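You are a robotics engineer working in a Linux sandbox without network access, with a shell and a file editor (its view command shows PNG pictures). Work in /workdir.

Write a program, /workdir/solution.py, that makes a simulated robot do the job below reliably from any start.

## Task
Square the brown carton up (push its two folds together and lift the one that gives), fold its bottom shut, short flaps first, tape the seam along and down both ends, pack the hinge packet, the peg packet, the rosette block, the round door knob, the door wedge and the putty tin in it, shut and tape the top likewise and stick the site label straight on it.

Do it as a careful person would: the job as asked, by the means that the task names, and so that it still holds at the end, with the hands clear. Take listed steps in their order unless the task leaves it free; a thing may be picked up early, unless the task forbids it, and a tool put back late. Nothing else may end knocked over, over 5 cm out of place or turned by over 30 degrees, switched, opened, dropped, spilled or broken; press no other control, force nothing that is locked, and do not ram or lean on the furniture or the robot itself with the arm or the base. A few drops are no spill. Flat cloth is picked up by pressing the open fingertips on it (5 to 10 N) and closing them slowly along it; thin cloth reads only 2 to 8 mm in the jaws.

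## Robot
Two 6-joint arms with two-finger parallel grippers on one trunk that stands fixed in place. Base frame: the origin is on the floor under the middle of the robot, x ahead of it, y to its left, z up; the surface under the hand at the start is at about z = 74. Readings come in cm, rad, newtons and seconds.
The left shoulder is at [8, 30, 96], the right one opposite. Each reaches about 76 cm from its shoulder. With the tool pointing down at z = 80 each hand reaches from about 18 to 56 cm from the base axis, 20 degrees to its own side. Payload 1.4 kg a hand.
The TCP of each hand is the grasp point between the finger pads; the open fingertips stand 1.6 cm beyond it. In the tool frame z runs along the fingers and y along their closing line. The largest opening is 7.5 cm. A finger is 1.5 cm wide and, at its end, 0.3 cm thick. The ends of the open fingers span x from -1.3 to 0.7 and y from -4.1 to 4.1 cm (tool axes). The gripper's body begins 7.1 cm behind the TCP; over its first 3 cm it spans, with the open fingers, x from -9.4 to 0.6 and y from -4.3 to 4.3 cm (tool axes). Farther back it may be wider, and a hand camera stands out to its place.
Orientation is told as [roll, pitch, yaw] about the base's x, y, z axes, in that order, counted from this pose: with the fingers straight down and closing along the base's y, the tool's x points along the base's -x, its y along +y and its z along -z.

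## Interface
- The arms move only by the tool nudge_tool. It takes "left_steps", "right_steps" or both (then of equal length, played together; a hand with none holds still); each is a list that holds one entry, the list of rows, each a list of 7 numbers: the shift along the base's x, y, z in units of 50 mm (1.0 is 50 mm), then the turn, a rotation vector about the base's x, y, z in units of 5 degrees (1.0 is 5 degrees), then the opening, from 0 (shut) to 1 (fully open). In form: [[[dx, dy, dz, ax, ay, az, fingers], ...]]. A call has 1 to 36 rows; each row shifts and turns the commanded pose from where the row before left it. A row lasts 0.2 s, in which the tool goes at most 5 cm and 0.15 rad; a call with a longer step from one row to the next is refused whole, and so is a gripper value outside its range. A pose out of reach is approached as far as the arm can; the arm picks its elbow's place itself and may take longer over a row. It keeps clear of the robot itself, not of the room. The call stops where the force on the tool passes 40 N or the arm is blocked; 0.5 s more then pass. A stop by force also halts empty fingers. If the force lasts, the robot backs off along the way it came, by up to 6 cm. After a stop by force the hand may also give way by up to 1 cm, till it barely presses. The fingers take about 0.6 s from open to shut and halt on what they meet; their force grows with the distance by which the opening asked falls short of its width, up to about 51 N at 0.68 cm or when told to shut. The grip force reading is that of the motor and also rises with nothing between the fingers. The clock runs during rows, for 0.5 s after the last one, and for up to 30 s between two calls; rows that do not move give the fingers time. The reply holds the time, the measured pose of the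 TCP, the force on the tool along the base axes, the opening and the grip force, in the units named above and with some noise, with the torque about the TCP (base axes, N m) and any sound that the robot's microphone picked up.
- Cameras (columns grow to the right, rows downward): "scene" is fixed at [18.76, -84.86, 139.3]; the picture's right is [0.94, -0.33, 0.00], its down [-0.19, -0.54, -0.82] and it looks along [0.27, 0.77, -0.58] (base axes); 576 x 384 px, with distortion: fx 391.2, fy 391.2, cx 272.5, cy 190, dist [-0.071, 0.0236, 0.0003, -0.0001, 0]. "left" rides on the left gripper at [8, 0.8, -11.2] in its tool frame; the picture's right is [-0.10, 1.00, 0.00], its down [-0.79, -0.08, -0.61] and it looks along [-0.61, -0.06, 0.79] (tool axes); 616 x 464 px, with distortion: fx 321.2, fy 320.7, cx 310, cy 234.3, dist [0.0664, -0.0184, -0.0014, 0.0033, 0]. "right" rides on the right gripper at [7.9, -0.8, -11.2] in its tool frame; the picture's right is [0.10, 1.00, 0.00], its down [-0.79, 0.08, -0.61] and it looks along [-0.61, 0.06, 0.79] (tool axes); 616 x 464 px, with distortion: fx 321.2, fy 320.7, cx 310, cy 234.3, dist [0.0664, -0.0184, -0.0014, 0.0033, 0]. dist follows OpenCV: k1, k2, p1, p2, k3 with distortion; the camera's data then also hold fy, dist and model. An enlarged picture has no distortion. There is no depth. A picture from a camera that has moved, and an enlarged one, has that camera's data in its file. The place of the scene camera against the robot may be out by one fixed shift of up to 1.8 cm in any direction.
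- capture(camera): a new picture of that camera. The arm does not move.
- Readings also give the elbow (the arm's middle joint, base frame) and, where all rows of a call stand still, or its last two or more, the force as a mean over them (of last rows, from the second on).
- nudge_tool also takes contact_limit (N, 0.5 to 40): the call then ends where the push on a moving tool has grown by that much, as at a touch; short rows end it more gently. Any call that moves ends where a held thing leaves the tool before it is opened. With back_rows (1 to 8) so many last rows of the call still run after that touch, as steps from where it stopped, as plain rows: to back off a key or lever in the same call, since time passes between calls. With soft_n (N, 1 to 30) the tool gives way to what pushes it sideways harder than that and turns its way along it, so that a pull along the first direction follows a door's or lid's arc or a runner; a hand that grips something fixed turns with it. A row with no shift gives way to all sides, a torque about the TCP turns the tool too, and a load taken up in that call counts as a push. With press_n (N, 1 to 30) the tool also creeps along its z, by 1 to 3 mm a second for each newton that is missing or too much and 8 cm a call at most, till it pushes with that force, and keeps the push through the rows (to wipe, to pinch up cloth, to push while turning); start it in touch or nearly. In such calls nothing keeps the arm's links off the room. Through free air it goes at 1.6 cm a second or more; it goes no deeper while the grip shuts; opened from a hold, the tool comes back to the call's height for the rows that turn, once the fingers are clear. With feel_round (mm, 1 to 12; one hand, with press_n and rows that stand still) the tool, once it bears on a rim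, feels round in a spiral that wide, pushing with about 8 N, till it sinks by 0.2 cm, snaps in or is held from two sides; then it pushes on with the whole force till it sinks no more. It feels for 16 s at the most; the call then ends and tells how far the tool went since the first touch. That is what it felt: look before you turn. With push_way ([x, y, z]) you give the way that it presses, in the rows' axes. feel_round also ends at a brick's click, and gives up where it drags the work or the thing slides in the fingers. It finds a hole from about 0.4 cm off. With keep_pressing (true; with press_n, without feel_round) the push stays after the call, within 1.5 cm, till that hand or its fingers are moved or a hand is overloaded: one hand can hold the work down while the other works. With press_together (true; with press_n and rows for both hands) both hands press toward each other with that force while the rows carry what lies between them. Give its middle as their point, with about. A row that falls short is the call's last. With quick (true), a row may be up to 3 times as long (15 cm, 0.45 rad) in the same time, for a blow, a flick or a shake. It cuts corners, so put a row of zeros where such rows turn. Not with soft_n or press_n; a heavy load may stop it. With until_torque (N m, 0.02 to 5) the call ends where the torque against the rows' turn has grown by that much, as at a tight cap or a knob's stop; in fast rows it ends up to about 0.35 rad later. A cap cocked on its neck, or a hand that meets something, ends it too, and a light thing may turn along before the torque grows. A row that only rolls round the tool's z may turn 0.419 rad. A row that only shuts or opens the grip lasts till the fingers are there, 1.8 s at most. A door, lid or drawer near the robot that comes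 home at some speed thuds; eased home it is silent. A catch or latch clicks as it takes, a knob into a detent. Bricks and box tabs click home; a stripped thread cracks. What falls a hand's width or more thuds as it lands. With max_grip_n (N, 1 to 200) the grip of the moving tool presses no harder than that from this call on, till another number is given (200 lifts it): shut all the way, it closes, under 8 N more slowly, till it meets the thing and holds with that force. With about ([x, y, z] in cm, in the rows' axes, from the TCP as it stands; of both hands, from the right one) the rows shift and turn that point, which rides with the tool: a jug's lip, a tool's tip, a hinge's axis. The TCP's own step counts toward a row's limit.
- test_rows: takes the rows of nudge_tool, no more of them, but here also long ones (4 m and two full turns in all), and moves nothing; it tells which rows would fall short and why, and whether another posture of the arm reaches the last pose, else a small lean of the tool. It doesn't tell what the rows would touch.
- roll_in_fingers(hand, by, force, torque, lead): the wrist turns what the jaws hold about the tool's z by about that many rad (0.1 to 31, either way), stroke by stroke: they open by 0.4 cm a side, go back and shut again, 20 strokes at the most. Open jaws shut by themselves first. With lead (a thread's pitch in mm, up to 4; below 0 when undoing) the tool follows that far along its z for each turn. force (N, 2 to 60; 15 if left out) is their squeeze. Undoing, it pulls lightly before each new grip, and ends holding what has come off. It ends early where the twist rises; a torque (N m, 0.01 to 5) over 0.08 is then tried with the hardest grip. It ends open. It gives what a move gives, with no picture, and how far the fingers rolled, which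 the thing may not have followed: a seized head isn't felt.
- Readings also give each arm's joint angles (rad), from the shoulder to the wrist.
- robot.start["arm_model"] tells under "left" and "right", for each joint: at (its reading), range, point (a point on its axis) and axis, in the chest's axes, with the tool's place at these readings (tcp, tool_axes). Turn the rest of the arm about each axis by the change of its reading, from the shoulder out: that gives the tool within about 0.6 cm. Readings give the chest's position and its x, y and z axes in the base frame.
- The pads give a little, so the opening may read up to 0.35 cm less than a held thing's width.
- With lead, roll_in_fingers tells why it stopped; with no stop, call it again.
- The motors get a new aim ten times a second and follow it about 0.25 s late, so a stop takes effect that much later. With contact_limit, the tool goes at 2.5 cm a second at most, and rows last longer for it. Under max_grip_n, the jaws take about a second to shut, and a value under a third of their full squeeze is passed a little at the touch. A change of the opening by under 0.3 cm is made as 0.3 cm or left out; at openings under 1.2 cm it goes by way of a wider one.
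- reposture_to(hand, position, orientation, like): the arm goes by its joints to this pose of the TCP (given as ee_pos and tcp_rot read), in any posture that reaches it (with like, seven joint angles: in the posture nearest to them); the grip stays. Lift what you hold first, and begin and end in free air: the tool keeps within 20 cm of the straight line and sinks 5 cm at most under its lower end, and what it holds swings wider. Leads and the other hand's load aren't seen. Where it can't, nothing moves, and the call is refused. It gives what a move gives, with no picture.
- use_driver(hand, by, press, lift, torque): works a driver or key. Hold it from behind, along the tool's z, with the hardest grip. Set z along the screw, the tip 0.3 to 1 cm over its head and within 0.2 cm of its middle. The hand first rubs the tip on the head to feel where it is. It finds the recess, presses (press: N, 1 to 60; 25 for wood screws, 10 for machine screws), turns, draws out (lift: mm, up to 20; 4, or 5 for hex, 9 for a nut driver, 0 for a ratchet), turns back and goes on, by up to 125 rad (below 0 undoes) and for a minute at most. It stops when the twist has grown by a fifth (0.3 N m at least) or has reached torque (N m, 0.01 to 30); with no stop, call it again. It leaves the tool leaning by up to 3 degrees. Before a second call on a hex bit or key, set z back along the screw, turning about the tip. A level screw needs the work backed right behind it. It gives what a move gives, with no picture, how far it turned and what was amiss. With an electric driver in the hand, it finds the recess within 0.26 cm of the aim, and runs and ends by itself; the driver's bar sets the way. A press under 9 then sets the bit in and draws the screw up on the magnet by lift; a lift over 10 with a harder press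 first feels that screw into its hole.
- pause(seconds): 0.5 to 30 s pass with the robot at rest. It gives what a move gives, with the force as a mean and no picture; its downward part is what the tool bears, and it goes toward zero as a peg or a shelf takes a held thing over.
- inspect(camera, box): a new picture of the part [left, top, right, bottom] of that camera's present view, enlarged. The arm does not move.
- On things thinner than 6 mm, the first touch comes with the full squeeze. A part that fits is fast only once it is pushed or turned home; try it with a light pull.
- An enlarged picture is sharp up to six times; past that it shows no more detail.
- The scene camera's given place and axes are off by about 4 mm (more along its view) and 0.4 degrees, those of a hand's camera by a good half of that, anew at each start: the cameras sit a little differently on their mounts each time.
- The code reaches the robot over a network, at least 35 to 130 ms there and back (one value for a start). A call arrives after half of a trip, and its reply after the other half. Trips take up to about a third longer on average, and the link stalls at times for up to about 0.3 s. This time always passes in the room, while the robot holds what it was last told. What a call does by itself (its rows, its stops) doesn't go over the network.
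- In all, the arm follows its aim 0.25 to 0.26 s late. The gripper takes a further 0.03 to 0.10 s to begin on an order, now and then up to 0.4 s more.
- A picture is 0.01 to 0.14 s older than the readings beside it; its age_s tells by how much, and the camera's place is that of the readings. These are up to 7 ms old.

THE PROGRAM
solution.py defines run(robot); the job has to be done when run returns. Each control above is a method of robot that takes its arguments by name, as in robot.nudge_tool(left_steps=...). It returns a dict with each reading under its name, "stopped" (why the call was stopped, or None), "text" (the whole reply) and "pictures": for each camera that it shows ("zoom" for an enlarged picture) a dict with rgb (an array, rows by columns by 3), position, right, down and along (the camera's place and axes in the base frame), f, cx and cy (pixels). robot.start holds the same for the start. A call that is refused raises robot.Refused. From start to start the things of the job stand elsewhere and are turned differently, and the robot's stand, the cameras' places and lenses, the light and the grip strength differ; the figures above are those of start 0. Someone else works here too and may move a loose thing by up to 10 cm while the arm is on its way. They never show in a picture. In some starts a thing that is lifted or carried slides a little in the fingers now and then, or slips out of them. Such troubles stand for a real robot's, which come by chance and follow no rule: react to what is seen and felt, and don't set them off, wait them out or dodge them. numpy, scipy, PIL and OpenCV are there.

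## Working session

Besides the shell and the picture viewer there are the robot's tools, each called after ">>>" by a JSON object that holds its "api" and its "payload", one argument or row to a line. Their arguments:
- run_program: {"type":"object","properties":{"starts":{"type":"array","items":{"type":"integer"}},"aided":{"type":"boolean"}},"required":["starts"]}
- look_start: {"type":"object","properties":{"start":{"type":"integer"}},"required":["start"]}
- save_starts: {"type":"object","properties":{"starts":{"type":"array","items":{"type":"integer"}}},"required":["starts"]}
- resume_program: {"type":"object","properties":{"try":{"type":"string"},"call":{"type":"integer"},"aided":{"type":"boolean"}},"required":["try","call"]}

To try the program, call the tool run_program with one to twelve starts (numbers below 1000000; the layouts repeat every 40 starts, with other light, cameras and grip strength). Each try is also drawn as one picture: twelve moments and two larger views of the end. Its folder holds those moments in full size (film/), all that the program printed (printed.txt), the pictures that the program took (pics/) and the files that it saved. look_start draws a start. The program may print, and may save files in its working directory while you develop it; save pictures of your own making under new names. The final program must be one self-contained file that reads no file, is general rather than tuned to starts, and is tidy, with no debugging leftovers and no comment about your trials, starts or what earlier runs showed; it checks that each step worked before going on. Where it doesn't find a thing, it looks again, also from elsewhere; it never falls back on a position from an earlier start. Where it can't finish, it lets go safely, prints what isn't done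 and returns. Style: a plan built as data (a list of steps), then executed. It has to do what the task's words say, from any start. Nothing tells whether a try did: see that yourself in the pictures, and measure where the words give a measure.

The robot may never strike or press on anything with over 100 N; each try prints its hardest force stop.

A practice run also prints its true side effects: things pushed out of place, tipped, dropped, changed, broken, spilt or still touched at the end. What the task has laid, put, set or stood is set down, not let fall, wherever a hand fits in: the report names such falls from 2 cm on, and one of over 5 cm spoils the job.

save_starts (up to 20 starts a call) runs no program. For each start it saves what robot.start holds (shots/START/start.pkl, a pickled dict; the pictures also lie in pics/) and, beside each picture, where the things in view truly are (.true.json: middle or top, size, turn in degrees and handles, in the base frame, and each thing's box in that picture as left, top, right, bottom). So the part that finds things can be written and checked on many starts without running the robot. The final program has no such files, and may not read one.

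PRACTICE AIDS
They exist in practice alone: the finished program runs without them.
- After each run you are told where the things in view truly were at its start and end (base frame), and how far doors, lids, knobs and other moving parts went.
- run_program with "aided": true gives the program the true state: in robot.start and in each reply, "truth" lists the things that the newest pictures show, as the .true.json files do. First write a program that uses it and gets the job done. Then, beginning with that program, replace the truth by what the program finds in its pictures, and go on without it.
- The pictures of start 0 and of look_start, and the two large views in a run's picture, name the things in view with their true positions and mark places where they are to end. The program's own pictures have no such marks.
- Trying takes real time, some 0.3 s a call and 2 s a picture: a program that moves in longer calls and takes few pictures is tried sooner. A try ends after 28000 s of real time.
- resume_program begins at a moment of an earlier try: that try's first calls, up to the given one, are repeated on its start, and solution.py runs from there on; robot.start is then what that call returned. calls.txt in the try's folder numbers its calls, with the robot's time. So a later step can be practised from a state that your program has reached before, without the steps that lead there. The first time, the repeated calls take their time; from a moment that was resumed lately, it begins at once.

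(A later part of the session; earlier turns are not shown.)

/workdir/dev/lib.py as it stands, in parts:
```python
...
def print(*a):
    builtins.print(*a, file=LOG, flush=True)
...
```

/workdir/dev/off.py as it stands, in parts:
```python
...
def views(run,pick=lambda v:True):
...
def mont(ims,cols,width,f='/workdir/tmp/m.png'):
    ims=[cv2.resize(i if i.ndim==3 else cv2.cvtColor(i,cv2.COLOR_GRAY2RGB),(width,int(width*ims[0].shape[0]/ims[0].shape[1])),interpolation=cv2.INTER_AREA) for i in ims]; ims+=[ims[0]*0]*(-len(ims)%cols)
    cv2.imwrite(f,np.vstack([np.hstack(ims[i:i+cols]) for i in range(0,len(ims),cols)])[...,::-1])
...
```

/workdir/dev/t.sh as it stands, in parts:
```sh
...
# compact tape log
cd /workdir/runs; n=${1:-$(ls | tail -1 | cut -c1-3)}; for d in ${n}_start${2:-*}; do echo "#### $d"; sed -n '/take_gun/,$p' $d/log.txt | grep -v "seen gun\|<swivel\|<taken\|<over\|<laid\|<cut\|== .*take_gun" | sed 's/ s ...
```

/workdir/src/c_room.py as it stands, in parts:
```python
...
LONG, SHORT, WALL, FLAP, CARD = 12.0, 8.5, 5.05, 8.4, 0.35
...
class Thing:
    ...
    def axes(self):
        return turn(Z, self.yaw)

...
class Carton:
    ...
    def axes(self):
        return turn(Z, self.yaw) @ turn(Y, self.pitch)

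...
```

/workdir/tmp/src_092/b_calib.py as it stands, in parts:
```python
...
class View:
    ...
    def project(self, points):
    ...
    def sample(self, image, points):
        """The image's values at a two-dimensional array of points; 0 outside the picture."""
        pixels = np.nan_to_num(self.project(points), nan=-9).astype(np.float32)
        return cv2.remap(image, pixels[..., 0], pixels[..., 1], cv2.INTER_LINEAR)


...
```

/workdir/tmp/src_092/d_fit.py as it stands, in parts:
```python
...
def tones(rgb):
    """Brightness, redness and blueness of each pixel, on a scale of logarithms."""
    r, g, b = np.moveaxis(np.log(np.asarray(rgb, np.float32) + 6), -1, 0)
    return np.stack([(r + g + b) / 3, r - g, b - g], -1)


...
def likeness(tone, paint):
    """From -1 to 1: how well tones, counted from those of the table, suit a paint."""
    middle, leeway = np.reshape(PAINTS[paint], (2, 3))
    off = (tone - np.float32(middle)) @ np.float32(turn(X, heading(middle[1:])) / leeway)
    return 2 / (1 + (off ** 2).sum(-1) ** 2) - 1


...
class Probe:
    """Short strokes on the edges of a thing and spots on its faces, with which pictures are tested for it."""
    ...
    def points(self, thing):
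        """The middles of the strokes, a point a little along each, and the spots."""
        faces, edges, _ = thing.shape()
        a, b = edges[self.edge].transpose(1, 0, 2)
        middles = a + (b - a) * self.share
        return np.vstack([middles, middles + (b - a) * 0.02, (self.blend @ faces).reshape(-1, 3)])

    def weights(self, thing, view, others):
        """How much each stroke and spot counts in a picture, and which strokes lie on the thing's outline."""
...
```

```bash
cd /workdir && for s in 0 3 4 5 7 12 14; do echo "## $s"; grep -E "^   seen xy|^FAILED|^== " runs/093_start$s/log.txt | grep -B3 "^FAILED" | grep -v "^--\|^==" | sed 's/   seen //; s/Trouble//; s/|  *require.*//; s/ lo \[.*\]//; s/t=[0-9]* call=[0-9]*//' | tr -s ' ' | cut -c1-140 | head -14; done
```

```text
## 0
xy=[36.6 -8.3] yaw=36 skew=-29 up=[100 99 82 63] m=-0.03[ 0.18 0.86 127.07] | err [6.7 3.6] 77 sk -27 fl [ 5 4 37 0] DZ=4.2 TILT=40
xy=[35.5 -1.7] yaw=-15 skew=1 up=[90 90 91 25] m=-0.04[ 0.19 0.76 226.37] | err [ 5.7 10.1] 26 sk 3 fl [ -5 -5 0 -12] DZ=4.2 TILT=41
xy=[37.9 -3. ] yaw=-1 skew=51 up=[90 90 90 91] m=-0.12[ 0.1 0.83 312.86] | err [8. 8.9] 40 sk 53 fl [-5 -5 46 0] DZ=4.2 TILT=40
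FAILED in 9 fold_long_flaps ('the carton is not where and as it should be') 
xy=[32.1 -8.6] yaw=8 skew=-18 up=[ 94 116 4 39] m=0.00[ 0.22 0.8 302.19] | err [2.2 3.3] 49 sk -16 fl [ 0 22 -41 3] DZ=4.2 TILT=40
xy=[ 32.3 -12. ] yaw=8 skew=4 up=[86 79 26 39] m=-0.09[ 0.14 0.81 613.9 ] | err [ 2.4 -0.2] 49 sk 6 fl [ 0 -16 -19 2] DZ=4.2 TILT=40
xy=[ 32.5 -14.4] yaw=8 skew=3 up=[113 99 26 40] m=-0.12[ 0.11 0.8 777.92] | err [ 2.7 -2.5] 49 sk 5 fl [ 0 5 -19 3] DZ=4.2 TILT=40
FAILED in -1 recover ('the carton is not where and as it should be') 
xy=[32.2 -8.8] yaw=7 skew=-18 up=[100 93 76 41] m=-0.03[ 0.19 0.79 279.15] | err [2.3 3.1] 49 sk -15 fl [ 0 -1 31 4] DZ=4.2 TILT=40
xy=[ 32.2 -12.2] yaw=5 skew=4 up=[89 96 24 43] m=-0.10[ 0.12 0.82 562.96] | err [ 2.3 -0.4] 46 sk 6 fl [ 0 2 -20 7] DZ=4.2 TILT=40
xy=[35.9 -6.2] yaw=8 skew=40 up=[29 90 42 44] m=-0.11[ 0.13 0.74 603.15] | err [6. 5.6] 49 sk 43 fl [ 0 -5 -2 7] DZ=4.2 TILT=40
FAILED in -1 recover ('the carton is not where and as it should be') 
## 3
xy=[38.6 -1.1] yaw=2 skew=-1 up=[108 114 1 2] m=0.17[ 0.37 0.78 186.88] | err [ 0.1 -0.3] -1 sk 1 fl [ 4 10 1 2]
xy=[36.6 -6. ] yaw=1 skew=-3 up=[90 90 30 63] m=0.16[ 0.36 0.85 87.76] | err [-0.1 -0.9] -1 sk -0 fl [ -5 -6 -61 -24]
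FAILED in 9 fold_long_flaps ('the long flaps are not shut') 
xy=[37.2 -3.9] yaw=5 skew=0 up=[90 90 0 76] m=0.07[ 0.29 0.75 149.9 ] | err [-0.3 -0.3] 2 sk 2 fl [ -8 -6 -91 -14]
FAILED in 16 check_strip ('the long flaps have sprung open') 
xy=[37.4 -3.9] yaw=3 skew=-5 up=[105 25 -27 55] m=0.11[ 0.33 0.75 221.95] | err [-0.2 -0.3] -0 sk -3 fl [ 7 -71 -117 -36]
FAILED in 9 fold_long_flaps ('a flap is not in the fingers') 
## 4
xy=[39. -0.1] yaw=1 skew=-2 up=[11 12 2 4] m=0.22[ 0.41 0.83 201.14] | err [0.2 0.2] -0 sk -1 fl [11 3 2 3]
xy=[38.6 -0.4] yaw=3 skew=2 up=[ 52 108 2 4] m=0.14[ 0.34 0.84 186.54] | err [-0. -0.] -0 sk 4 fl [-49 6 1 3]
FAILED in 8 fold_short_flaps ('the short flaps have sprung back') 
xy=[38.7 -0.6] yaw=3 skew=-1 up=[ 50 104 5 0] m=0.23[ 0.47 0.85 199.53] | err [ 0. -0.2] -0 sk 1 fl [-51 3 4 -2]
xy=[39.3 -0.7] yaw=2 skew=-1 up=[ 50 104 1 2] m=0.11[ 0.31 0.84 198.3 ] | err [ 0.4 -0.1] -1 sk 0 fl [-49 5 1 0]
FAILED in 8 fold_short_flaps ('the short flaps have sprung back') 
xy=[37.4 -6.5] yaw=-1 skew=-1 up=[ 90 90 -25 55] m=0.12[ 0.33 0.71 253.67] | err [ 0.2 -0.3] -0 sk 1 fl [ -10 -9 -115 -35]
FAILED in 16 check_strip ('the long flaps have sprung open') 
## 5
xy=[39. -0.1] yaw=1 skew=1 up=[ 0 -1 2 -3] m=0.09[ 0.4 0.62 143.92] | err [0.3 0. ] 0 sk -0 fl [ 0 -1 1 -4]
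FAILED in 31 pack_one ('the hinge packet has slipped from the fingers') | lose:288 < send:278 < move:313 < travel:819 < approach:1180 < put_
xy=[38.9 0. ] yaw=1 skew=1 up=[-3 -3 3 -2] m=0.07[ 0.42 0.59 148.06] | err [0.2 0.1] -0 sk -0 fl [-1 -3 2 -3]
FAILED in 33 pack_one ('the putty tin cannot be taken as it lies now') 
xy=[36.9 -3.7] yaw=1 skew=2 up=[90 90 58 50] m=0.19[ 0.47 0.78 319.19] | err [-0.1 0. ] -0 sk 1 fl [ -3 -2 -33 -40]
FAILED in 42 check_strip ('the long flaps have sprung open') 
xy=[36.9 -3.6] yaw=1 skew=5 up=[100 96 91 51] m=0.20[ 0.43 0.8 301.67] | err [-0. 0.1] 0 sk 4 fl [ 7 5 1 -39]
FAILED in 35 fold_long_flaps ('a flap is not in the fingers') 
xy=[36.9 -3.6] yaw=1 skew=0 up=[86 87 91 50] m=0.13[ 0.49 0.68 312.41] | err [-0.1 0.1] -0 sk -1 fl [ -7 -5 1 -40]
FAILED in 35 fold_long_flaps ('a flap is not in the fingers') 
## 7
xy=[44.8 12.1] yaw=8 skew=-88 up=[0 0 0 0] m=0.30[ 0.6 0.94 236.34] | err [-0.2 0.1] -1 sk 0 fl [0 0 0 0]
xy=[44.4 12.7] yaw=8 skew=-88 up=[0 0 0 0] m=0.29[ 0.47 0.94 106.02] | err [-0.6 0.7] -1 sk 0 fl [0 0 0 0]
xy=[44.4 11.7] yaw=9 skew=-88 up=[0 0 0 0] m=0.27[ 0.46 0.92 244.08] | err [-0.5 -0.3] 0 sk 0 fl [0 0 0 0]
FAILED in 4 bring_carton ('the flat carton is out of the way of the hands') | bring_carton:1263
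xy=[38.8 -0.7] yaw=2 skew=-0 up=[102 76 1 0] m=0.03[ 0.25 0.8 192.4 ] | err [-0. 0.5] 1 sk 2 fl [ 7 -20 1 -1]
xy=[39.6 -1.2] yaw=1 skew=-1 up=[ 70 100 -1 -1] m=0.10[ 0.31 0.79 440.28] | err [0.7 0.1] -0 sk 1 fl [-25 3 -1 -2]
FAILED in 8 fold_short_flaps ('the short flaps have sprung back') 
xy=[38.9 -1.5] yaw=0 skew=2 up=[107 106 4 -1] m=0.02[ 0.23 0.83 201.01] | err [0.1 0.3] 0 sk 3 fl [ 8 7 5 -2]
xy=[39.6 -1.8] yaw=1 skew=-1 up=[107 -2 0 1] m=0.11[ 0.31 0.83 426.45] | err [0.8 0.1] 1 sk 1 fl [ 8 -101 1 0]
FAILED in 8 fold_short_flaps ('the short flaps have sprung back') 
xy=[39.5 -1.9] yaw=2 skew=-0 up=[105 105 -1 0] m=0.10[ 0.31 0.78 402.11] | err [0.7 0.1] 1 sk 0 fl [ 5 6 -1 -1]
xy=[35.9 -4.3] yaw=-4 skew=-10 up=[105 105 0 84] m=0.15[ 0.35 0.83 65.15] | err [-0.7 0.5] -1 sk -8 fl [ 5 6 -91 -3]
FAILED in 9 fold_long_flaps ('the long flaps are not shut') 
## 12
xy=[39.2 -0.2] yaw=-0 skew=-23 up=[-1 0 2 -1] m=0.04[ 0.27 0.56 212.97] | err [ 0.2 -0.2] -0 sk -4 fl [-1 0 2 -2]
xy=[39.3 -0.1] yaw=0 skew=-24 up=[-1 -2 3 -1] m=0.04[ 0.31 0.56 472.33] | err [ 0.3 -0.1] 0 sk -5 fl [-1 -2 3 -3]
xy=[39.4 -0.3] yaw=0 skew=-19 up=[-1 -3 3 0] m=0.04[ 0.38 0.54 566.72] | err [ 0.4 -0.3] 0 sk -0 fl [-2 -3 3 -1]
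FAILED in 6 stand_up ('the carton is not where and as it should be') 
xy=[39.1 -0.1] yaw=1 skew=-3 up=[ 7 17 2 1] m=0.05[ 0.33 0.57 198.9 ] | err [0.3 0.1] 1 sk -1 fl [6 7 2 1]
xy=[39.7 -0. ] yaw=2 skew=-6 up=[ 5 14 0 0] m=0.05[ 0.31 0.57 405.66] | err [0.8 0.2] 1 sk -4 fl [ 4 4 0 -1]
xy=[39.4 -0.4] yaw=1 skew=-2 up=[15 9 3 -1] m=0.04[ 0.32 0.56 513.8 ] | err [ 0.5 -0.1] -0 sk -0 fl [14 0 3 -1]
FAILED in 7 true_up ('the carton is not where and as it should be') 
xy=[38.9 -0.3] yaw=-1 skew=1 up=[77 15 3 -1] m=0.08[ 0.37 0.61 195.1 ] | err [ 0.2 -0.1] 0 sk -1 fl [76 7 3 -2]
xy=[39.1 0.1] yaw=-1 skew=0 up=[55 45 3 -2] m=0.06[ 0.28 0.69 204.37] | err [0.4 0.5] -0 sk 0 fl [-41 -50 3 -2]
FAILED in 8 fold_short_flaps ('the short flaps have sprung back') 
xy=[39. -0.9] yaw=1 skew=-2 up=[53 51 3 0] m=0.03[ 0.26 0.65 202.98] | err [ 0.1 -0.7] 1 sk -3 fl [-47 -48 3 0]
xy=[39.6 0.4] yaw=0 skew=1 up=[107 105 2 1] m=0.04[ 0.27 0.64 420.37] | err [0.7 0.7] 1 sk 1 fl [7 6 2 1]
xy=[39.4 -0.5] yaw=-0 skew=-1 up=[ 18 103 4 -2] m=0.07[ 0.3 0.62 510.62] | err [ 0.5 -0.2] 0 sk -1 fl [-82 4 4 -2]
## 14
xy=[39.4 0.2] yaw=1 skew=2 up=[ 6 -3 2 -1] m=0.10[ 0.34 0.66 140.1 ] | err [0.2 0.5] 1 sk 0 fl [ 6 -3 2 -2]
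FAILED in 31 pack_one ('the things cannot be brought within reach') | pack_one:2052
xy=[39.3 -0.3] yaw=-1 skew=2 up=[ 2 -2 2 -3] m=0.09[ 0.58 0.6 139.83] | err [ 0.1 -0. ] 0 sk 1 fl [ 3 -2 2 -4]
xy=[39.2 -0.8] yaw=-1 skew=3 up=[63 87 1 2] m=0.16[ 0.35 0.86 197.82] | err [ 0.2 -0.4] -1 sk 2 fl [-31 2 1 0]
FAILED in 34 fold_short_flaps ('the short flaps have sprung back') 
xy=[38. -4.9] yaw=-3 skew=3 up=[90 90 74 52] m=0.17[ 0.41 0.76 281.76] | err [0. 0.] 0 sk 1 fl [ -3 0 -17 -38]
FAILED in 42 check_strip ('the long flaps have sprung open') 
xy=[38. -4.8] yaw=-3 skew=0 up=[88 92 76 52] m=0.17[ 0.42 0.76 270.92] | err [-0. 0.1] 0 sk -1 fl [ -6 2 -14 -38]
FAILED in 35 fold_long_flaps ('a flap is not in the fingers') 
```

```bash
cd /workdir && cat dev/off.py; sed -n '1,/^class Merit/p' src/d_fit.py
```

```text
"""offline: from off import *  -> all of src + views(run)"""
import sys,glob,pickle,os,json,time,numpy as np
np.set_printoptions(precision=2,suppress=True,linewidth=170,legacy='1.25')
exec(''.join(open(f).read() for f in sorted(glob.glob('/workdir/src/*.py'))))
def note(*a): print(*a)
import types
SOL = sys.modules['sol'] = types.ModuleType('sol')
for _c in (Thing, Carton): _c.__module__ = 'sol'; setattr(SOL, _c.__name__, _c)
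def views(run,pick=lambda v:True):
    d=f'/workdir/runs/{run}'; D=pickle.load(open(d+'/views.pkl','rb'))
    if not os.path.exists(d+'/sums.pkl'): pickle.dump({int(cv2.imread(f).sum()):f for f in glob.glob(d+'/pics/*.png')},open(d+'/sums.pkl','wb'))
    S=pickle.load(open(d+'/sums.pkl','rb')); out=[]
    for w in D['views']:
        v=View.__new__(View); v.__dict__.update(w)
        if not pick(v) or v.sum not in S: continue
        v.file=S[v.sum]; v.rgb=cv2.imread(v.file)[...,::-1].copy(); v.free=np.full(v.rgb.shape[:2],255,np.uint8)
        v.maps={}
        if v.camera in HANDS: cv2.fillPoly(v.free,[FINGER_OUTLINE],0)
        if hasattr(v,'table'): v.hide_arms()
        out.append(v)
    return out,D
def mont(ims,cols,width,f='/workdir/tmp/m.png'):
    ims=[cv2.resize(i if i.ndim==3 else cv2.cvtColor(i,cv2.COLOR_GRAY2RGB),(width,int(width*ims[0].shape[0]/ims[0].shape[1])),interpolation=cv2.INTER_AREA) for i in ims]; ims+=[ims[0]*0]*(-len(ims)%cols)
    cv2.imwrite(f,np.vstack([np.hstack(ims[i:i+cols]) for i in range(0,len(ims),cols)])[...,::-1])
def recal(run):
    """survey views of a run, calibrated afresh (cached)"""
    V,D=views(run); f=f'/workdir/runs/{run}/cal.pkl'; V=V[:22]
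    if not os.path.exists(f):
        for v in V: v.eye,v.axes=v.given
        found,_=adjust(V[1:]); V[0].correct(None,found['scene'][1]); pickle.dump((found,[(v.eye,v.axes) for v in V]),open(f,'wb'))
    found,P=pickle.load(open(f,'rb'))
    for v,p in zip(V,P): v.eye,v.axes=p; v.arms={h:(q+found[h][0],o) for h,(q,o) in v.arms.items()}
    return V,D
def poly(im,v,P,col=(0,255,0),k=1,closed=True):
    P=np.array(P); Q=np.vstack([np.linspace(a,b,12) for a,b in zip(P,np.roll(P,-1,0))][:None if closed else -1]); px=v.project(Q)*k+(k-1)/2
    for a,b in zip(px,px[1:]):
        if np.isfinite(a+b).all() and abs(a).max()<1e4: cv2.line(im,tuple((a*16).astype(int)),tuple((b*16).astype(int)),col,1,cv2.LINE_AA,4)
def drawblock(im,v,t,col=(0,255,0),k=1):
    C=lambda z:[t.centre+t.axes@(t.size/2*vec(a,b,z)) for a,b in((1,1),(1,-1),(-1,-1),(-1,1))]
    poly(im,v,C(1),col,k); poly(im,v,C(-1),col,k)
    for a,b in zip(C(1),C(-1)): poly(im,v,[a,b],col,k,False)
def snap(run,name,nth=0):
    S=[s for s in pickle.load(open(f'/workdir/runs/{run}/state.pkl','rb')).values() if s['name']==name][nth]
    b=Bot.__new__(Bot); b.arm={h:Arm.__new__(Arm) for h in HANDS}
    for h in HANDS: b.arm[h].__dict__.update(S['arms'][h])
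    b.left,b.right=b.arm['left'],b.arm['right']; b.things,b.known=S['things'],S['known']; return b

def draw(v,things,col=(0,255,0),im=None):
    im=(v.rgb*np.where(v.free>0,1,.6)[...,None]).astype(np.uint8) if im is None else im
    for t in things:
        pr=Probe(t); w,_,o=pr.weights(t,v,[]); P=v.project(pr.points(t)[:len(w)])
        for p,oo in zip(P[w>0],o[w>0]): cv2.circle(im,tuple((p*16).astype(int)),16,col if oo else (255,0,255),-1,cv2.LINE_AA,4)
    return im


# ---------------------------------------------------------------- fitting shapes to pictures

# Each paint: its tones less those of the table, then how much its brightness, strength and hue may differ.
PAINTS = {'table': (-0.1, 0.001, 0, 0.45, 0.06, 0.07), 'card': (0.0, 0.092, -0.168, 1.1, 0.135, 0.06),
          'blue': (-0.15, -0.35, 0.45, 1.0, 0.35, 0.2), 'green': (-0.3, -0.42, -0.23, 1.0, 0.3, 0.17),
          'mahogany': (-0.3, 0.24, -0.16, 0.8, 0.13, 0.065), 'orange': (-0.3, 0.3, -0.62, 1.0, 0.3, 0.12),
          'pine': (0.3, 0.07, -0.16, 0.6, 0.1, 0.05), 'red': (-0.15, 0.65, -0.07, 1.0, 0.45, 0.13),
          'black': (-0.85, 0.01, 0.02, 0.5, 0.12, 0.12), 'white': (0.7, -0.07, 0.1, 0.35, 0.08, 0.08)}


def tones(rgb):
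    """Brightness, redness and blueness of each pixel, on a scale of logarithms."""
    r, g, b = np.moveaxis(np.log(np.asarray(rgb, np.float32) + 6), -1, 0)
    return np.stack([(r + g + b) / 3, r - g, b - g], -1)


def edge_field(view):
    """Each edge of a picture as a thin line of vectors that tell its strength and twice its direction."""
    image = cv2.GaussianBlur(tones(view.rgb) * np.float32([1, 2, 2]), (0, 0), 1.2)
    dx, dy = (np.int16(cv2.Sobel(image, -1, *order) * 500) for order in ((1, 0), (0, 1)))
    gx, gy = dx.astype(np.float32), dy.astype(np.float32)
    field = np.stack([(gy * gy - gx * gx).sum(-1), (-2 * gx * gy).sum(-1)], -1)
    faint = max(130.0, 2.5 * np.sqrt(np.median(norm(field)[view.free > 0])))
    lines = (cv2.Canny(dx, dy, 0.4 * faint, 0.6 * faint, L2gradient=True) > 0) & (view.free > 0)
    return np.float32(field / (norm(field) + faint ** 2)[..., None] * lines[..., None])


def likeness(tone, paint):
    """From -1 to 1: how well tones, counted from those of the table, suit a paint."""
    middle, leeway = np.reshape(PAINTS[paint], (2, 3))
    off = (tone - np.float32(middle)) @ np.float32(turn(X, heading(middle[1:])) / leeway)
    return 2 / (1 + (off ** 2).sum(-1) ** 2) - 1


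def first_hit(eye, points, faces):
    """How far toward each point the line of sight gets before it meets a face (1: at the point)."""
    rays, sides = points - eye, np.cross(faces - eye, np.roll(faces, -1, 1) - eye)
    within = (rays @ sides.reshape(-1, 3).T).reshape(len(rays), -1, 4)
    normals = np.cross(faces[:, 2] - faces[:, 0], faces[:, 3] - faces[:, 1])
    share = ((faces[:, 0] - eye) * normals).sum(-1) / (rays @ normals.T + 1e-9)
    return np.where(((within >= 0).all(-1) | (within <= 0).all(-1)) & (share > 0), share, np.inf).min(-1)


class Probe:
    """Short strokes on the edges of a thing and spots on its faces, with which pictures are tested for it."""

    def __init__(self, thing):
        faces, edges, paints = thing.shape()
        self.step = np.clip(norm(edges[:, 1] - edges[:, 0]).sum() / 300, 0.8, 2.0)
        counts = np.ceil(norm(edges[:, 1] - edges[:, 0]) / self.step).astype(int)
        self.edge = np.repeat(np.arange(len(edges)), counts)
        self.share = np.concatenate([(np.arange(n) + 0.5) / n for n in counts])[:, None]
        shares = (0.12, 0.5, 0.88) if len(faces) < 25 else (0.25, 0.75)
        self.blend = np.array([((1 - u) * (1 - v), u * (1 - v), u * v, (1 - u) * v) for u in shares for v in shares])
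        self.paints = np.repeat(paints, len(self.blend))
        self.length = (norm(edges[:, 1] - edges[:, 0]) / np.maximum(counts, 1))[self.edge]

    def points(self, thing):
        """The middles of the strokes, a point a little along each, and the spots."""
        faces, edges, _ = thing.shape()
        a, b = edges[self.edge].transpose(1, 0, 2)
        middles = a + (b - a) * self.share
        return np.vstack([middles, middles + (b - a) * 0.02, (self.blend @ faces).reshape(-1, 3)])

    def weights(self, thing, view, others):
        """How much each stroke and spot counts in a picture, and which strokes lie on the thing's outline."""
        faces, n = thing.shape()[0], len(self.edge)
        points = self.points(thing)
        rays = points - view.eye
        shown = first_hit(view.eye, points, np.vstack([faces, *others])) > 1 - 0.1 / norm(rays)
        shown &= view.sample(view.free, points[None])[0] > 0
        across = np.cross(points[n:2 * n] - points[:n], rays[:n])
        seen = norm(across) / (norm(points[n:2 * n] - points[:n]) * norm(rays[:n]) + 1e-9)
        across *= 0.5 / (norm(across)[:, None] + 1e-9)
        outline = np.any([np.isinf(first_hit(view.eye, points[:n] + s * across, faces)) for s in (1, -1)], 0)
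        normals = np.repeat(np.cross(faces[:, 2] - faces[:, 0], faces[:, 3] - faces[:, 1]), len(self.blend), 0)
        area = np.abs((normals * rays[2 * n:]).sum(-1)) / norm(rays[2 * n:])
        return shown[:n] * seen * self.length * np.where(outline, 1, 0.6), shown[2 * n:] * area * self.paints.astype(bool), outline

    def test(self, view, points, blur, strokes, spots):
        """For many placings of the points: how well each chosen stroke meets an edge and each spot its paint."""
        n, width = len(self.edge), max(0.9, blur * view.lens[0, 0] / norm(points[0].mean(0) - view.eye))
        pixels = np.nan_to_num(view.project(points[:, np.r_[strokes, strokes + n, spots + 2 * n]]), nan=-99).astype(np.float32)
        at, along, spot = np.split(pixels, [len(strokes), 2 * len(strokes)], 1)
        way = (along - at).view(np.complex64)[..., 0] ** 2
        field = view.blurred('edges', width, at) * 2.5 * width
        met = np.clip((field[..., 0] * way.real + field[..., 1] * way.imag) / (np.abs(way) + 1e-12), -0.3, 1)
        suited = np.zeros(spot.shape[:2])
        for paint in set(self.paints[spots]):
            suited[:, self.paints[spots] == paint] = view.blurred(paint, width, spot[:, self.paints[spots] == paint])
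        return met, suited


class Merit(float):
```

```bash
cd /workdir && cat > tmp/v1.py <<'EOF'
import sys; sys.path.insert(0,'/workdir/dev')
from off import *
ims=[]
for run,tag,pick in (('093_start4','fold_short_flaps',[0,1]),('093_start12','stand_up',[0]),('093_start3','fold_long_flaps',[0]),('093_start4','check_strip',[0,1]),('093_start5','check_strip',[-2,-1]),('093_start9','recover',[0]),):
    V,D=views(run,lambda v:v.tag==tag)
    for i in pick: ims.append(V[i].rgb[::-1,::-1])
mont(ims,3,460)
EOF
python3 tmp/v1.py
```

```text
(no output)
```

View /workdir/tmp/m.png

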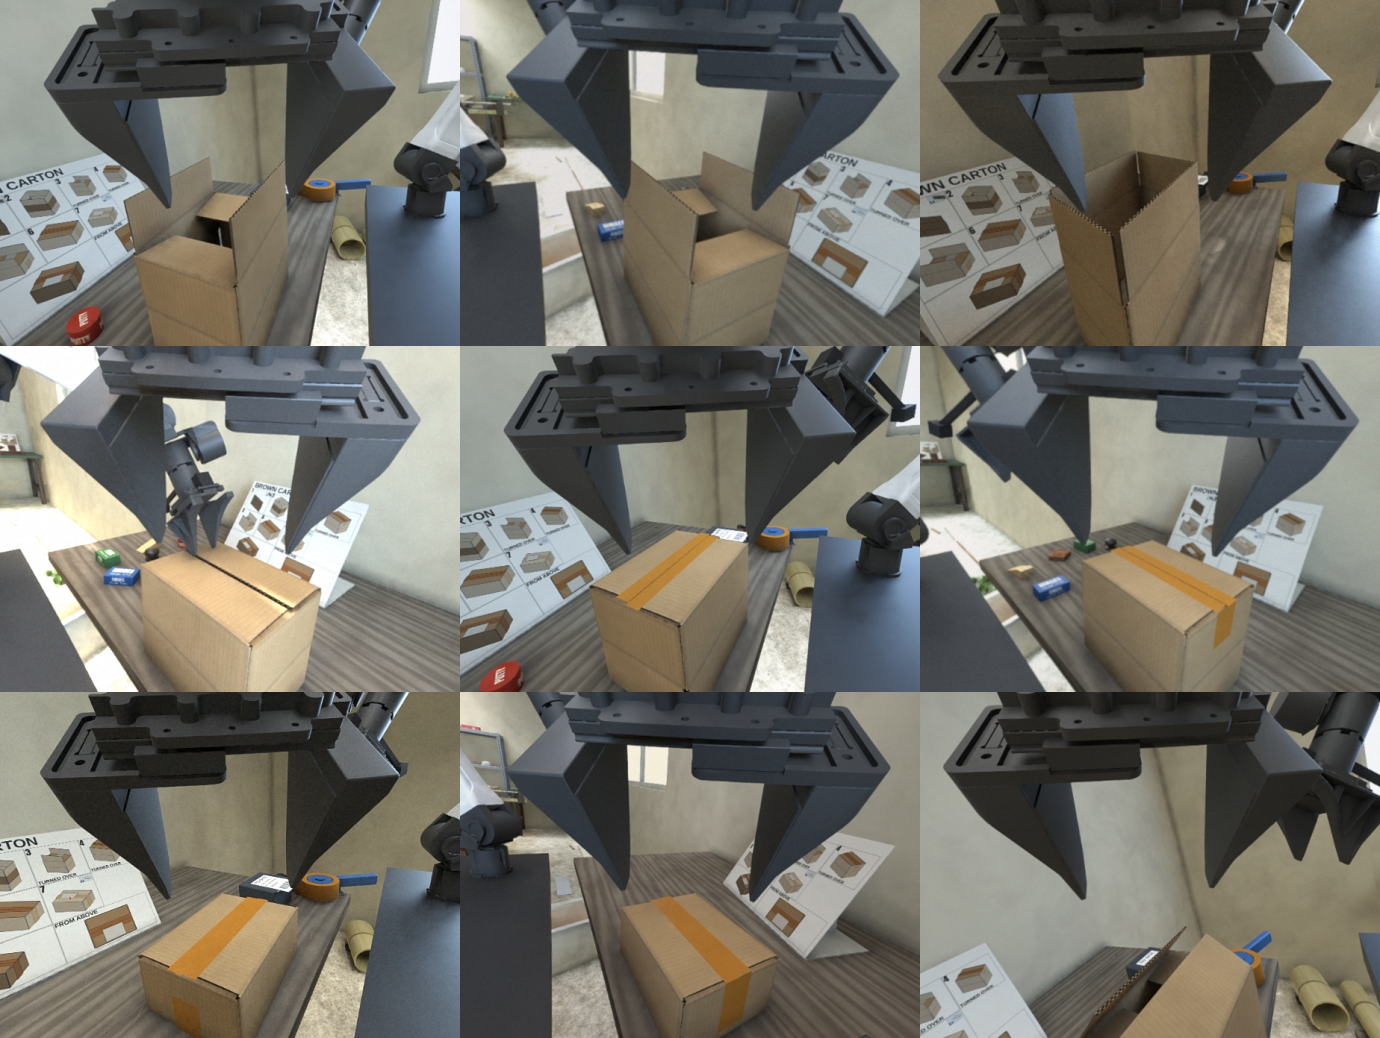

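```bash
cd /workdir && echo "## 0"; sed -n '/== 7 true_up/,/FAILED/p' runs/093_start0/log.txt | grep -v "seen" | sed 's/ lo=\[[^]]*\]//' | cut -c1-170; echo "## 9"; sed -n '/== 12 fetch_gun/,/FAILED/p' runs/093_start9/log.txt | sed 's/ skew=.*//' | cut -c1-200; grep -h "tape \|taped" runs/093_start{3,5}/log.txt | grep -v "==\|FAILED" | cut -c1-130 | head -0; grep -h "^taped" runs/093_start*/log.txt | tr '\n' ';'
```

```text
## 0
== 7 true_up t=220.2 call=106 cpu=4
   <over> t=234 xy=[38.7 -0.3] yaw=4 skew=-2 up=[164 164   3  -1] op 7.5 7.5
== 8 fold_short_flaps t=240.1 call=113 cpu=3
   <pinch> t=250 xy=[38.3 -0.2] yaw=4 skew=-2 up=[96 95  1  1] op 0.27 0.27
   <48> t=253 xy=[38.7 -5.4] yaw=-1 skew=-1 up=[96 95 45 48] op 0.27 0.27
   <near> t=254 xy=[38.8 -5.5] yaw=-1 skew=-1 up=[96 95 58 48] op 0.27 0.27
   <trap> t=256 xy=[38.6 -5.6] yaw=-1 skew=-2 up=[96 95 59 55] op 0.27 0.36
   <out> t=258 xy=[38.5 -5.6] yaw=-1 skew=-2 up=[96 95 60 55] op 0.94 0.41
   <straddle> t=263 xy=[38.4 -5.5] yaw=-1 skew=-2 up=[96 95 60 56] op 5.68 0.37
   <right out> t=267 xy=[ 37.1 -10.9] yaw=-14 skew=1 up=[96 95 69 63] DZ=2.1 TILT=13 op 5.71 0.92
FAILED in 9 fold_long_flaps t=320 call=132 Trouble('the carton is not where and as it should be')  | require:33 < find:1159 < fold_long_flaps:1492
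## 9
== 12 fetch_gun t=301.2 call=140 cpu=2
   sight 0.36 -0.5 -0.1
   <sight> t=308  centre err [ 0.2 -0.1  0.2] rot [-0.  1. -0.] roller [ -0.7 -15.4   2.4] P [-0.  0.  1.] xy=[37.4 -5.6] yaw=-9
[  0.03 -15.42   2.54]
   <roll> t=312  centre err [ 0.4 -0.1  0.2] rot [-0.  1. -1.] roller [ -0.2 -14.4  -6.1] P [ 0.  0. -0.] xy=[37.4 -5.7] yaw=-9
[  0.49 -14.69  -5.84]
   !! t=315 stopped in row 8 (right hand): the arm was blocked; the commanded pose is now the measured one || stopped in row 8 (right hand): the arm was blocked; the commanded pose is now the measured
FAILED in 13 lay_tape t=315 call=148 Trouble('a move was stopped')  | require:33 < move:314 < go:353 < roll:1761 < start_tape:1767 < lay_tape:1787
taped 1.0 1.0;taped 1.0 1.0;taped 1.0 1.0;taped 0.5 1.0;
```

```bash
cd /workdir && for f in runs/09[23]_start*/log.txt; do awk -v n=$(basename $(dirname $f)) '/<48>|<trap>|<straddle>|<right out>/{match($0,/xy=\[[^]]*\]/); xy=substr($0,RSTART+3,RLENGTH-3); match($0,/yaw=-?[0-9]+/); y=substr($0,RSTART+4,RLENGTH-4); match($0,/up=\[[^]]*\]/); u=substr($0,RSTART+4,RLENGTH-5); split(u,a," "); s=s " " a[3] "/" a[4]; if ($0 ~ /straddle/) s=s " " xy y " op " $NF; if ($0 ~ /right out/){print n, s, xy, y; s=""}}' $f; done | tr -s ' '; ls runs/093_start9/pics | sed -n '38,50p' | tr '\n' ' '
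```

```text
092_start0 46/47 60/56 74/64 [37.8 -5.3]-1 op 0.29 79/64 [37.4 -6. ] -1
092_start14 44/47 58/55 73/65 [38.4 -5. ]-1 op 0.28 79/68 [38.1 -5.2] 0
092_start3 46/47 59/56 76/65 [37.1 -3.3]4 op 0.27 79/69 [37.3 -3.8] 3
092_start4 46/46 59/56 73/64 [37.9 -5.6]-1 op 0.26 79/60 [37.4 -6.1] -1
092_start7 45/47 59/55 73/65 [38.5 -3.4]-1 op 0.29 80/68 [38.1 -3.5] -1
092_start9 49/44 61/58 73/63 [39.5 -3.7]-0 op 0.28 77/65 [38.9 -4.3] -1
093_start0 45/48 59/55 60/56 [38.4 -5.5]-1 op 0.37 69/63 [ 37.1 -10.9] -14
093_start14 45/48 58/55 73/65 [38.4 -4.9]-1 op 0.29 80/70 [38. -5.2] 1
093_start14 46/48 59/55 70/64 [38.9 -4.7]-1 op 0.28 78/70 [38. -4.8] -3
093_start3 45/47 59/56 71/65 [37.2 -3.5]3 op 0.27 80/63 [36.8 -5.1] 2
093_start3 50/51 57/59 74/66 [37.9 -2.4]2 op 0.3 83/72 [37.6 -3.6] 3
093_start4 45/47 59/55 59/56 [37.8 -5.4]-1 op 0.36 79/66 [37.2 -5.9] -1
093_start5 45/47 59/56 71/64 [36.6 -3.2]4 op 0.26 78/72 [37.2 -4.5] 1
093_start5 46/47 61/57 71/65 [37.2 -3.2]3 op 0.29 77/71 [37. -3.7] 1
093_start7 44/47 58/55 59/55 [38.3 -3.3]-0 op 0.36 77/62 [36.8 -4.2] -3
093_start9 48/45 61/57 70/62 [40. -4.8]-0 op 0.28 77/62 [37.3 -5.5] -9
029_right.png 032_left.json 032_left.png 033_right.json 033_right.png 035_left.json 035_left.png 036_right.json 036_right.png 038_left.json 038_left.png 039_right.json 039_right.png 
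```

```bash
cd /workdir && python3 - <<'EOF'
import glob,cv2,numpy as np,json
fs=sorted(glob.glob('runs/093_start9/pics/*_scene.png'))[1:2]+[f for f in sorted(glob.glob('runs/093_start9/pics/*.png')) if 143<=int(f.split('/')[-1][:3])<=150][:1]
print(fs); print(sorted(glob.glob('runs/093_start9/film/*'))[-5:])
im=cv2.imread(fs[0]); cv2.imwrite('tmp/m.png',cv2.resize(im[60:330,130:500],None,fx=2.2,fy=2.2,interpolation=cv2.INTER_CUBIC))
EOF
grep -A2 "FAILED in 13" runs/093_start9/log.txt | tail -2 | cut -c1-200; grep -B8 "== 9 fold_long" runs/093_start9/log.txt | tail -3 | cut -c1-150
```

```text
['runs/093_start9/pics/175_scene.png']
['runs/093_start9/film/07_213s.png', 'runs/093_start9/film/08_258s.png', 'runs/093_start9/film/09_286s.png', 'runs/093_start9/film/10_332s.png', 'runs/093_start9/film/11_361s.png']
[fail] t=315 l p=[40.7  4.4 94.1] dp=[ 0.9 -0.1 -0.3] dR=[ 1. -1.  2.] P=[ -0.2   0.5 -16.4] op=4.7 q=[ 29  20  93  44  58 -53] lag=[0 5 6 5 6 0]
[fail] t=315 r p=[ 33.4 -24.6 105.4] dp=[0. 0. 0.] dR=[0. 0. 0.] P=[ 1.5  0.8 -5. ] op=2.18 q=[ 34 -53 159 -13 133   9] lag=[0 0 0 0 0 0]
   <right out> t=277 xy=[37.3 -5.5] yaw=-9 skew=-2 up=[95 97 77 62] lo=[5 0 0 0] DZ=-0.4 TILT=2 op 5.71 0.92
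   seen xy=[36.8 -5.6] yaw=-10 skew=-5 up=[90 90 91 91] m=0.27[ 0.47  0.92 75.91] | err [-0.5 -0. ] -1 sk -3 fl [-5 -6  1  1] lo [4 0 0 0] DZ=-0.5 TIL
== 9 fold_long_flaps t=281.3 call=129 cpu=2
```

View /workdir/tmp/m.png

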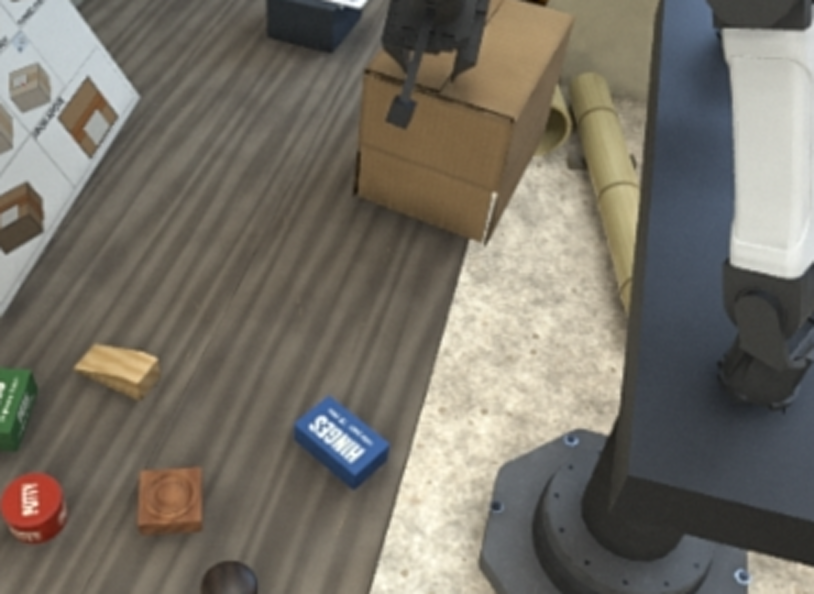

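```bash
cd /workdir && cat > tmp/v2.py <<'EOF'
import sys; sys.path.insert(0,'/workdir/dev')
from off import *
for run,tag in (('093_start12','stand_up'),('093_start5','pack_one'),('093_start3','stand_up')):
    V,D=views(run,lambda v:v.tag==tag and getattr(v,'name','')=='carton')
    for v in V[:2]:
        t=v.found; pr=Probe(t); _,w,_=pr.weights(t,v,[]); P=pr.points(t)[2*len(pr.edge):]
        T=tones(v.sample(v.rgb,P[None]))[0]-v.table; L=likeness(T,'card'); w=w.reshape(24,-1); T=T.reshape(24,-1,3); L=L.reshape(24,-1)
        print(run,v.camera,'table',v.table.round(2),' '.join(f'{i}:{np.average(T[i],0,w[i]).round(2)}{np.average(L[i],0,w[i]):.1f}' for i in np.argsort(-w.sum(1))[:5]).replace('0.','.').replace('  ',' '))
EOF
python3 tmp/v2.py; grep -B5 "^taped 0.5" runs/093_start*/log.txt | cut -c1-150 | sed 's/.*log.txt.//' ; grep -h -B1 "== .* fold_long" runs/09[23]_start*/log.txt | grep -o "m=[^]]*" | tr '\n' ' '
```

```text
093_start12 left table [ 4.44  0.07 -0.13] 18:[ .3  .05 -.1 ].6 19:[-.32 .08 -.13]-.1 14:[ .31 .05 -.1 ].6 17:[-.06 .06 -.18].5 15:[-.8  .17 -.19]-.5
093_start12 right table [ 4.35  0.08 -0.14] 1:[ .53 .01 -.05]-.3 5:[ .54 -.  -.05]-.4 4:[ .26 -.01 -.01]-.6 14:[ .38 .03 -.07].1 19:[ .07 .02 -.05]-.2
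093_start5 left table [ 4.59  0.06 -0.11] 17:[-.46 .18 -.28]-.1 13:[-.68 .14 -.29]-.2 6:[-.65 .18 -.35]-.8 2:[-.79 .2 -.34]-.8 19:[-.26 .06 -.1 ].3
093_start5 right table [ 4.47  0.09 -0.11] 1:[-.08 .06 -.17].4 5:[ .13 .03 -.11].5 14:[-.1  .07 -.12].9 4:[-.26 .04 -.1 ].4 15:[-.53 .1 -.13].5
093_start3 left table [ 4.62  0.07 -0.1 ] 19:[-.25 .1 -.15].2 14:[ .25 .08 -.13].9 17:[-.35 .13 -.21].8 18:[ .24 .07 -.14]1.0 12:[-.17 .14 -.26].4
093_start3 right table [ 4.76  0.05 -0.08] 1:[ .51 .02 -.1 ].1 5:[ .52 .02 -.1 ].1 4:[ .19 .02 -.1 ].2 14:[ .25 .08 -.15]1.0 21:[ .1  .03 -.11].0
   seen xy=[40.5 -4.7] yaw=2 skew=-1 up=[90 90 91 78] m=0.13[  0.42   0.7  157.78] | err [-0.1 -0. ] -0 sk 0 fl [ -6  -6   0 -
   tape left [99 99 99 99 99 99]
   tape right [  0   0 -12 -60 -58 -59]
   tape left [ 99 -56 -55 -57 -55 -52 -54 -55 -58 -55 -54 -53 -49 -56 -51 -59  99  99 -55 -54]
   tape right [-50 -48 -48 -45 -46 -47 -46 -48 -46 -43 -42 -44 -40 -39 -39 -36 -39 -38 -34  99]
taped 0.5 1.0
m=0.17[ 0.36  0.92 71.95 m=0.21[ 0.4   0.94 71.98 m=0.20[ 0.4   0.86 72.46 m=0.01[ 0.21  0.91 73.39 m=0.12[ 0.32  0.84 63.77 m=0.25[ 0.43  0.92 63.33 m=0.24[ 0.42  0.94 70.21 m=0.24[ 0.49  0.87 64.4  m=0.23[ 0.42  0.89 69.2  m=0.17[ 0.36  0.9  68.64 m=0.24[ 0.43  0.9  70.87 m=0.27[ 0.5   0.9  60.04 m=0.27[ 0.47  0.92 75.91 
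```

```bash
cd /workdir && grep -l "^taped 0.5" runs/093_start*/log.txt; cat > tmp/v1.py <<'EOF'
import sys; sys.path.insert(0,'/workdir/dev')
from off import *
ims=[]
for run in ('093_start14','093_start5'):
    V,D=views(run,lambda v:v.tag=='check_strip' and v.camera=='right')
    for v in V:
        b=v.found; c=v.project(np.array([b.centre+(WALL-1)*Z-LONG*b.axes[:,1]]))[0]; im=cv2.getRectSubPix(v.rgb,(150,110),(float(c[0]),float(c[1]))); ims.append(im[::-1,::-1])
mont(ims,3,400)
EOF
python3 tmp/v1.py; sed -n '/== 20 fetch/,/== 25/p' runs/093_start14/log.txt | grep "<roll\|heard\|sight" | sed 's/ skew=.*//; s/centre err.*roller/r/; s/ P \[.*//' | cut -c1-80 | head -20
```

```text
runs/093_start5/log.txt
```

View /workdir/tmp/m.png

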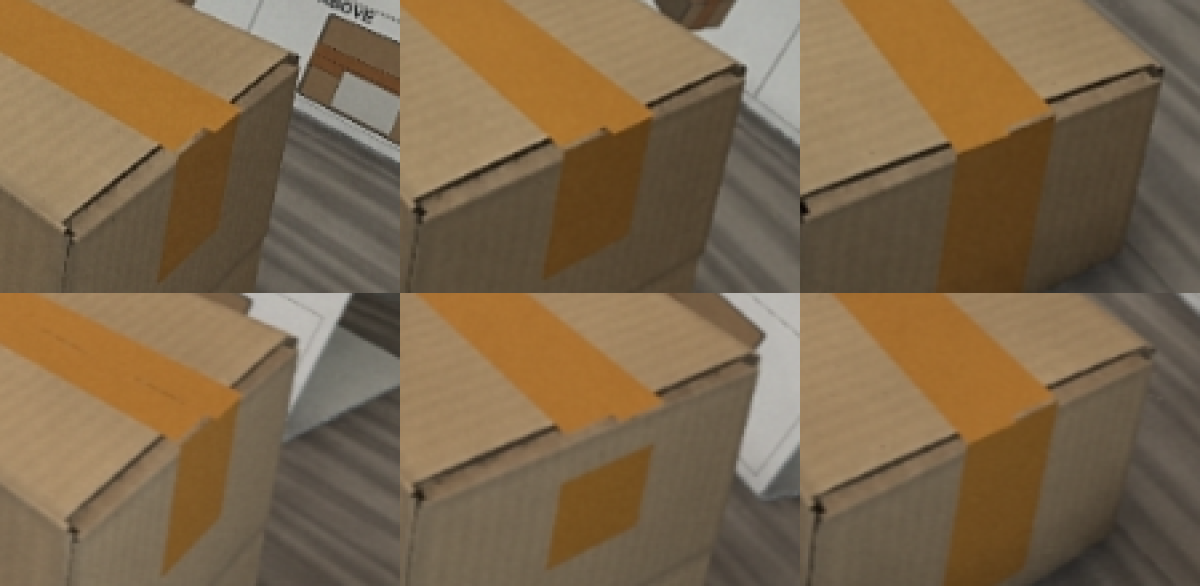

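```bash
cd /workdir && for s in 5 14 3 4; do grep "<roll\|sight\b\|== .* lay_tape\|^\[ *-\?[0-9]" runs/093_start$s/log.txt | sed 's/ skew=.*//; s/t=.*roller//; s/ P \[.*//' | awk '/^   sight/{printf "%s",$0; n=0; next} /<sight>/{next} /<roll>/{n++; if (n<=5){sub(/ *<roll> */,""); printf " %s",$0}; next} /^\[/{next} /==/{print ""}' | tr -s ' '; done
```

```text
 sight 0.75 -0.6 -1.4 [ 0.7 -14.9 -5.9] [ -0.1 -13.4 -7.4] [ 0.4 -13.4 -1.7] [ 0.3 -10.1 2.7] [ -0. -10.4 0.9]
 sight 0.76 -0.7 -2.6 [ 0.3 -14.7 -6.9] [ -0.2 -13.5 -8. ] [ 0.4 -13.5 -1.8] [ 0.2 -10.2 2.2] [ -0. -10.2 0.8]
 sight 0.74 -1.0 -0.1 [ -0.5 -14.5 -7. ] [ -0.7 -13.6 -7.5] [ -0.8 -13.6 -2. ] [ -0.5 -10.3 2.4] [-0.1 -9.9 1. ]
 sight 0.73 -0.8 -0.7 [ -0.3 -14.8 -6.9] [ -0.7 -13.6 -7.3] [ -0. -13.5 -1.4] [ -0.2 -10.7 3.1] [ -1.1 -10.8 0.8]
 sight 0.69 -0.8 -0.8 [ -0.3 -14.3 -7. ] [ -0.3 -13.5 -7.4] [ -0. -13.6 -1.6] [ -0.1 -10.2 2.7] [ -0.5 -10.1 0.8]
 sight 0.72 -0.7 -0.5 [ 0.3 -14.9 -6.7] [ -0.1 -13.5 -7.1] [ 0.7 -13.6 -0.7] [ 0.4 -10.3 2.8] [ 0.1 -10.5 0.9]
 sight 0.7 -0.9 -0.3 [ -0.6 -16.1 -7.6] [ -0.9 -13.6 -7.3] [ -0.1 -14.4 -0.9] [ -0.1 -11.5 3.5] [ -1. -11.8 0.8]
 sight 0.76 -1.3 0.1 [ 0.1 -15. -7.3] [ -0.4 -13.5 -7.6] [ 0.6 -13.8 -1.3] [ 0.2 -10.8 3.3] [ -0.3 -11. 0.9]
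```

```bash
cd /workdir && for s in 14 5; do echo "## $s"; sed -n '/== 27 stand_up/,/== 33 pack/p' runs/093_start$s/log.txt | grep -E "^put in|^set by|<in>.*err|<down>|FAILED|^==|!!|seen [a-w]" | grep -v "seen.*err \[ *-\?0\.[0-9]* *-\?0\.[0-9]* *\] -\?[0-9]$" | sed 's/ t=[0-9.]*//; s/ call.*//; s/ op .*//; s/|| *stopped.*//' | tr -s ' ' | cut -c1-100 | grep -v "^== .. pack"; done
```

```text
## 14
== 27 stand_up
put in rosette block (90, 40, 0.65)
 <down> roset err [-0.6 -0.2] dz 0.0 yaw 1 tilt 2
 <in> roset err [-0.8 -0.2] dz 0.0 yaw 1 tilt 0
put in door wedge (0, 35, 1.3)
 <down> door err [ 0.2 -0.1] dz 0.0 yaw 0 tilt 11
 <in> door err [ 0.4 -0.1] dz 0.0 yaw 1 tilt 0
put in hinge packet (180, 5, -1.3)
 <down> hinge err [-0.5 0.4] dz -0.1 yaw -1 tilt 4
 <in> hinge err [-0.5 0.4] dz -0.3 yaw -1 tilt 3
set by peg packet (0, 20, 0.0) 0 [51.32 51.13 75.7 ] 55
 <down> peg p err [0.3 0.1] dz 0.4 yaw 0 tilt 1
set by peg packet (0, 20, 0.0) 0 [51.32 51.13 75.7 ] 55
 <down> peg p err [0.1 0.2] dz 0.3 yaw -1 tilt 0
set by peg packet (0, 20, 0.0) 0 [51.32 51.13 75.7 ] 55
 <down> peg p err [0.1 0.5] dz 0.6 yaw 0 tilt 1
set by peg packet (0, 20, 0.0) 0 [51.32 51.13 75.7 ] 55
 <down> peg p err [-0.3 -0.1] dz 0.0 yaw -1 tilt 1
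set by peg packet (0, 20, 0.0) 0 [51.32 51.13 75.7 ] 55
 <down> peg p err [0.2 0. ] dz 0.4 yaw 0 tilt 0
set by peg packet (0, 20, 0.0) 0 [51.32 51.13 75.7 ] 55
 <down> peg p err [-0. -0.1] dz 0.0 yaw -1 tilt 0
set by peg packet (0, 20, 0.0) 0 [51.32 51.13 75.7 ] 55
 <down> peg p err [-0.2 0.1] dz 0.1 yaw 0 tilt 0
set by peg packet (0, 20, 0.0) 0 [51.32 51.13 75.7 ] 55
 <down> peg p err [-0. -0.2] dz 0.2 yaw -1 tilt 0
FAILED in 31 pack_one
== -1 recover
put in peg packet (0, 10, -1.9500000000000002)
 <down> peg p err [-0.3 -0.1] dz -0.1 yaw 0 tilt 11
 <in> peg p err [-0.1 -0.1] dz -0.3 yaw 0 tilt 4
put in round door knob (0, 10, 0.0)
 <down> round err [-0.3 0.6] dz -0.4 yaw 0 tilt 11
 <in> round err [0.1 0.5] dz -0.4 yaw 0 tilt 4
put in putty tin (0, 10, 0.0)
 <down> putty err [-0.5 0.6] dz -0.3 yaw 0 tilt 5
 <in> putty err [-0.7 0.5] dz -0.4 yaw 0 tilt 3
## 5
== 27 stand_up
put in rosette block (0, 40, 0.0)
 <down> roset err [-0.3 0.2] dz 0.1 yaw 0 tilt 4
 <in> roset err [-0.4 0.2] dz 0.1 yaw 0 tilt 1
put in door wedge (180, 40, 0.65)
 <down> door err [0.2 0.2] dz 0.0 yaw -1 tilt 9
 <in> door err [0.3 0.3] dz 0.0 yaw -1 tilt 0
put in peg packet (0, 10, -1.9500000000000002)
 <down> peg p err [-0.3 0.2] dz 0.0 yaw -1 tilt 10
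 <in> peg p err [-0.1 0.1] dz -0.3 yaw -1 tilt 4
set by hinge packet (0, 20, 0.0) 0 [49.3 55. 75.4] 30
 <down> hinge err [-0.8 -0.4] dz 0.7 yaw 0 tilt 1
put in hinge packet (0, 10, -1.3)
 !! stopped in row 1 (left hand): the held thing left the tool; the commanded pose is now the measur
FAILED in 31 pack_one
== -1 recover
put in hinge packet (0, 10, -1.3)
 <down> hinge err [-0.2 0.2] dz 0.0 yaw 1 tilt 4
 <in> hinge err [-0.2 0.1] dz -0.3 yaw 1 tilt 3
put in round door knob (0, 10, 0.0)
 <down> round err [-0.5 0.1] dz -0.3 yaw 0 tilt 10
 <in> round err [-0.3 0.1] dz -0.4 yaw 0 tilt 4
set by putty tin (0, 35, 0.0) 0 [55.24 38.68 75.7 ] 10
FAILED in 33 pack_one
== -1 recover
set by putty tin (0, 40, 0.0) 0 [55.24 38.68 75.7 ] 10
 <down> putty err [0.4 0. ] dz 0.4 yaw 0 tilt 1
put in putty tin (0, 15, 0.0)
 <down> putty err [-0.5 -0.3] dz -0.3 yaw 0 tilt 5
 <in> putty err [-0.6 -0.4] dz -0.4 yaw 0 tilt 3
```

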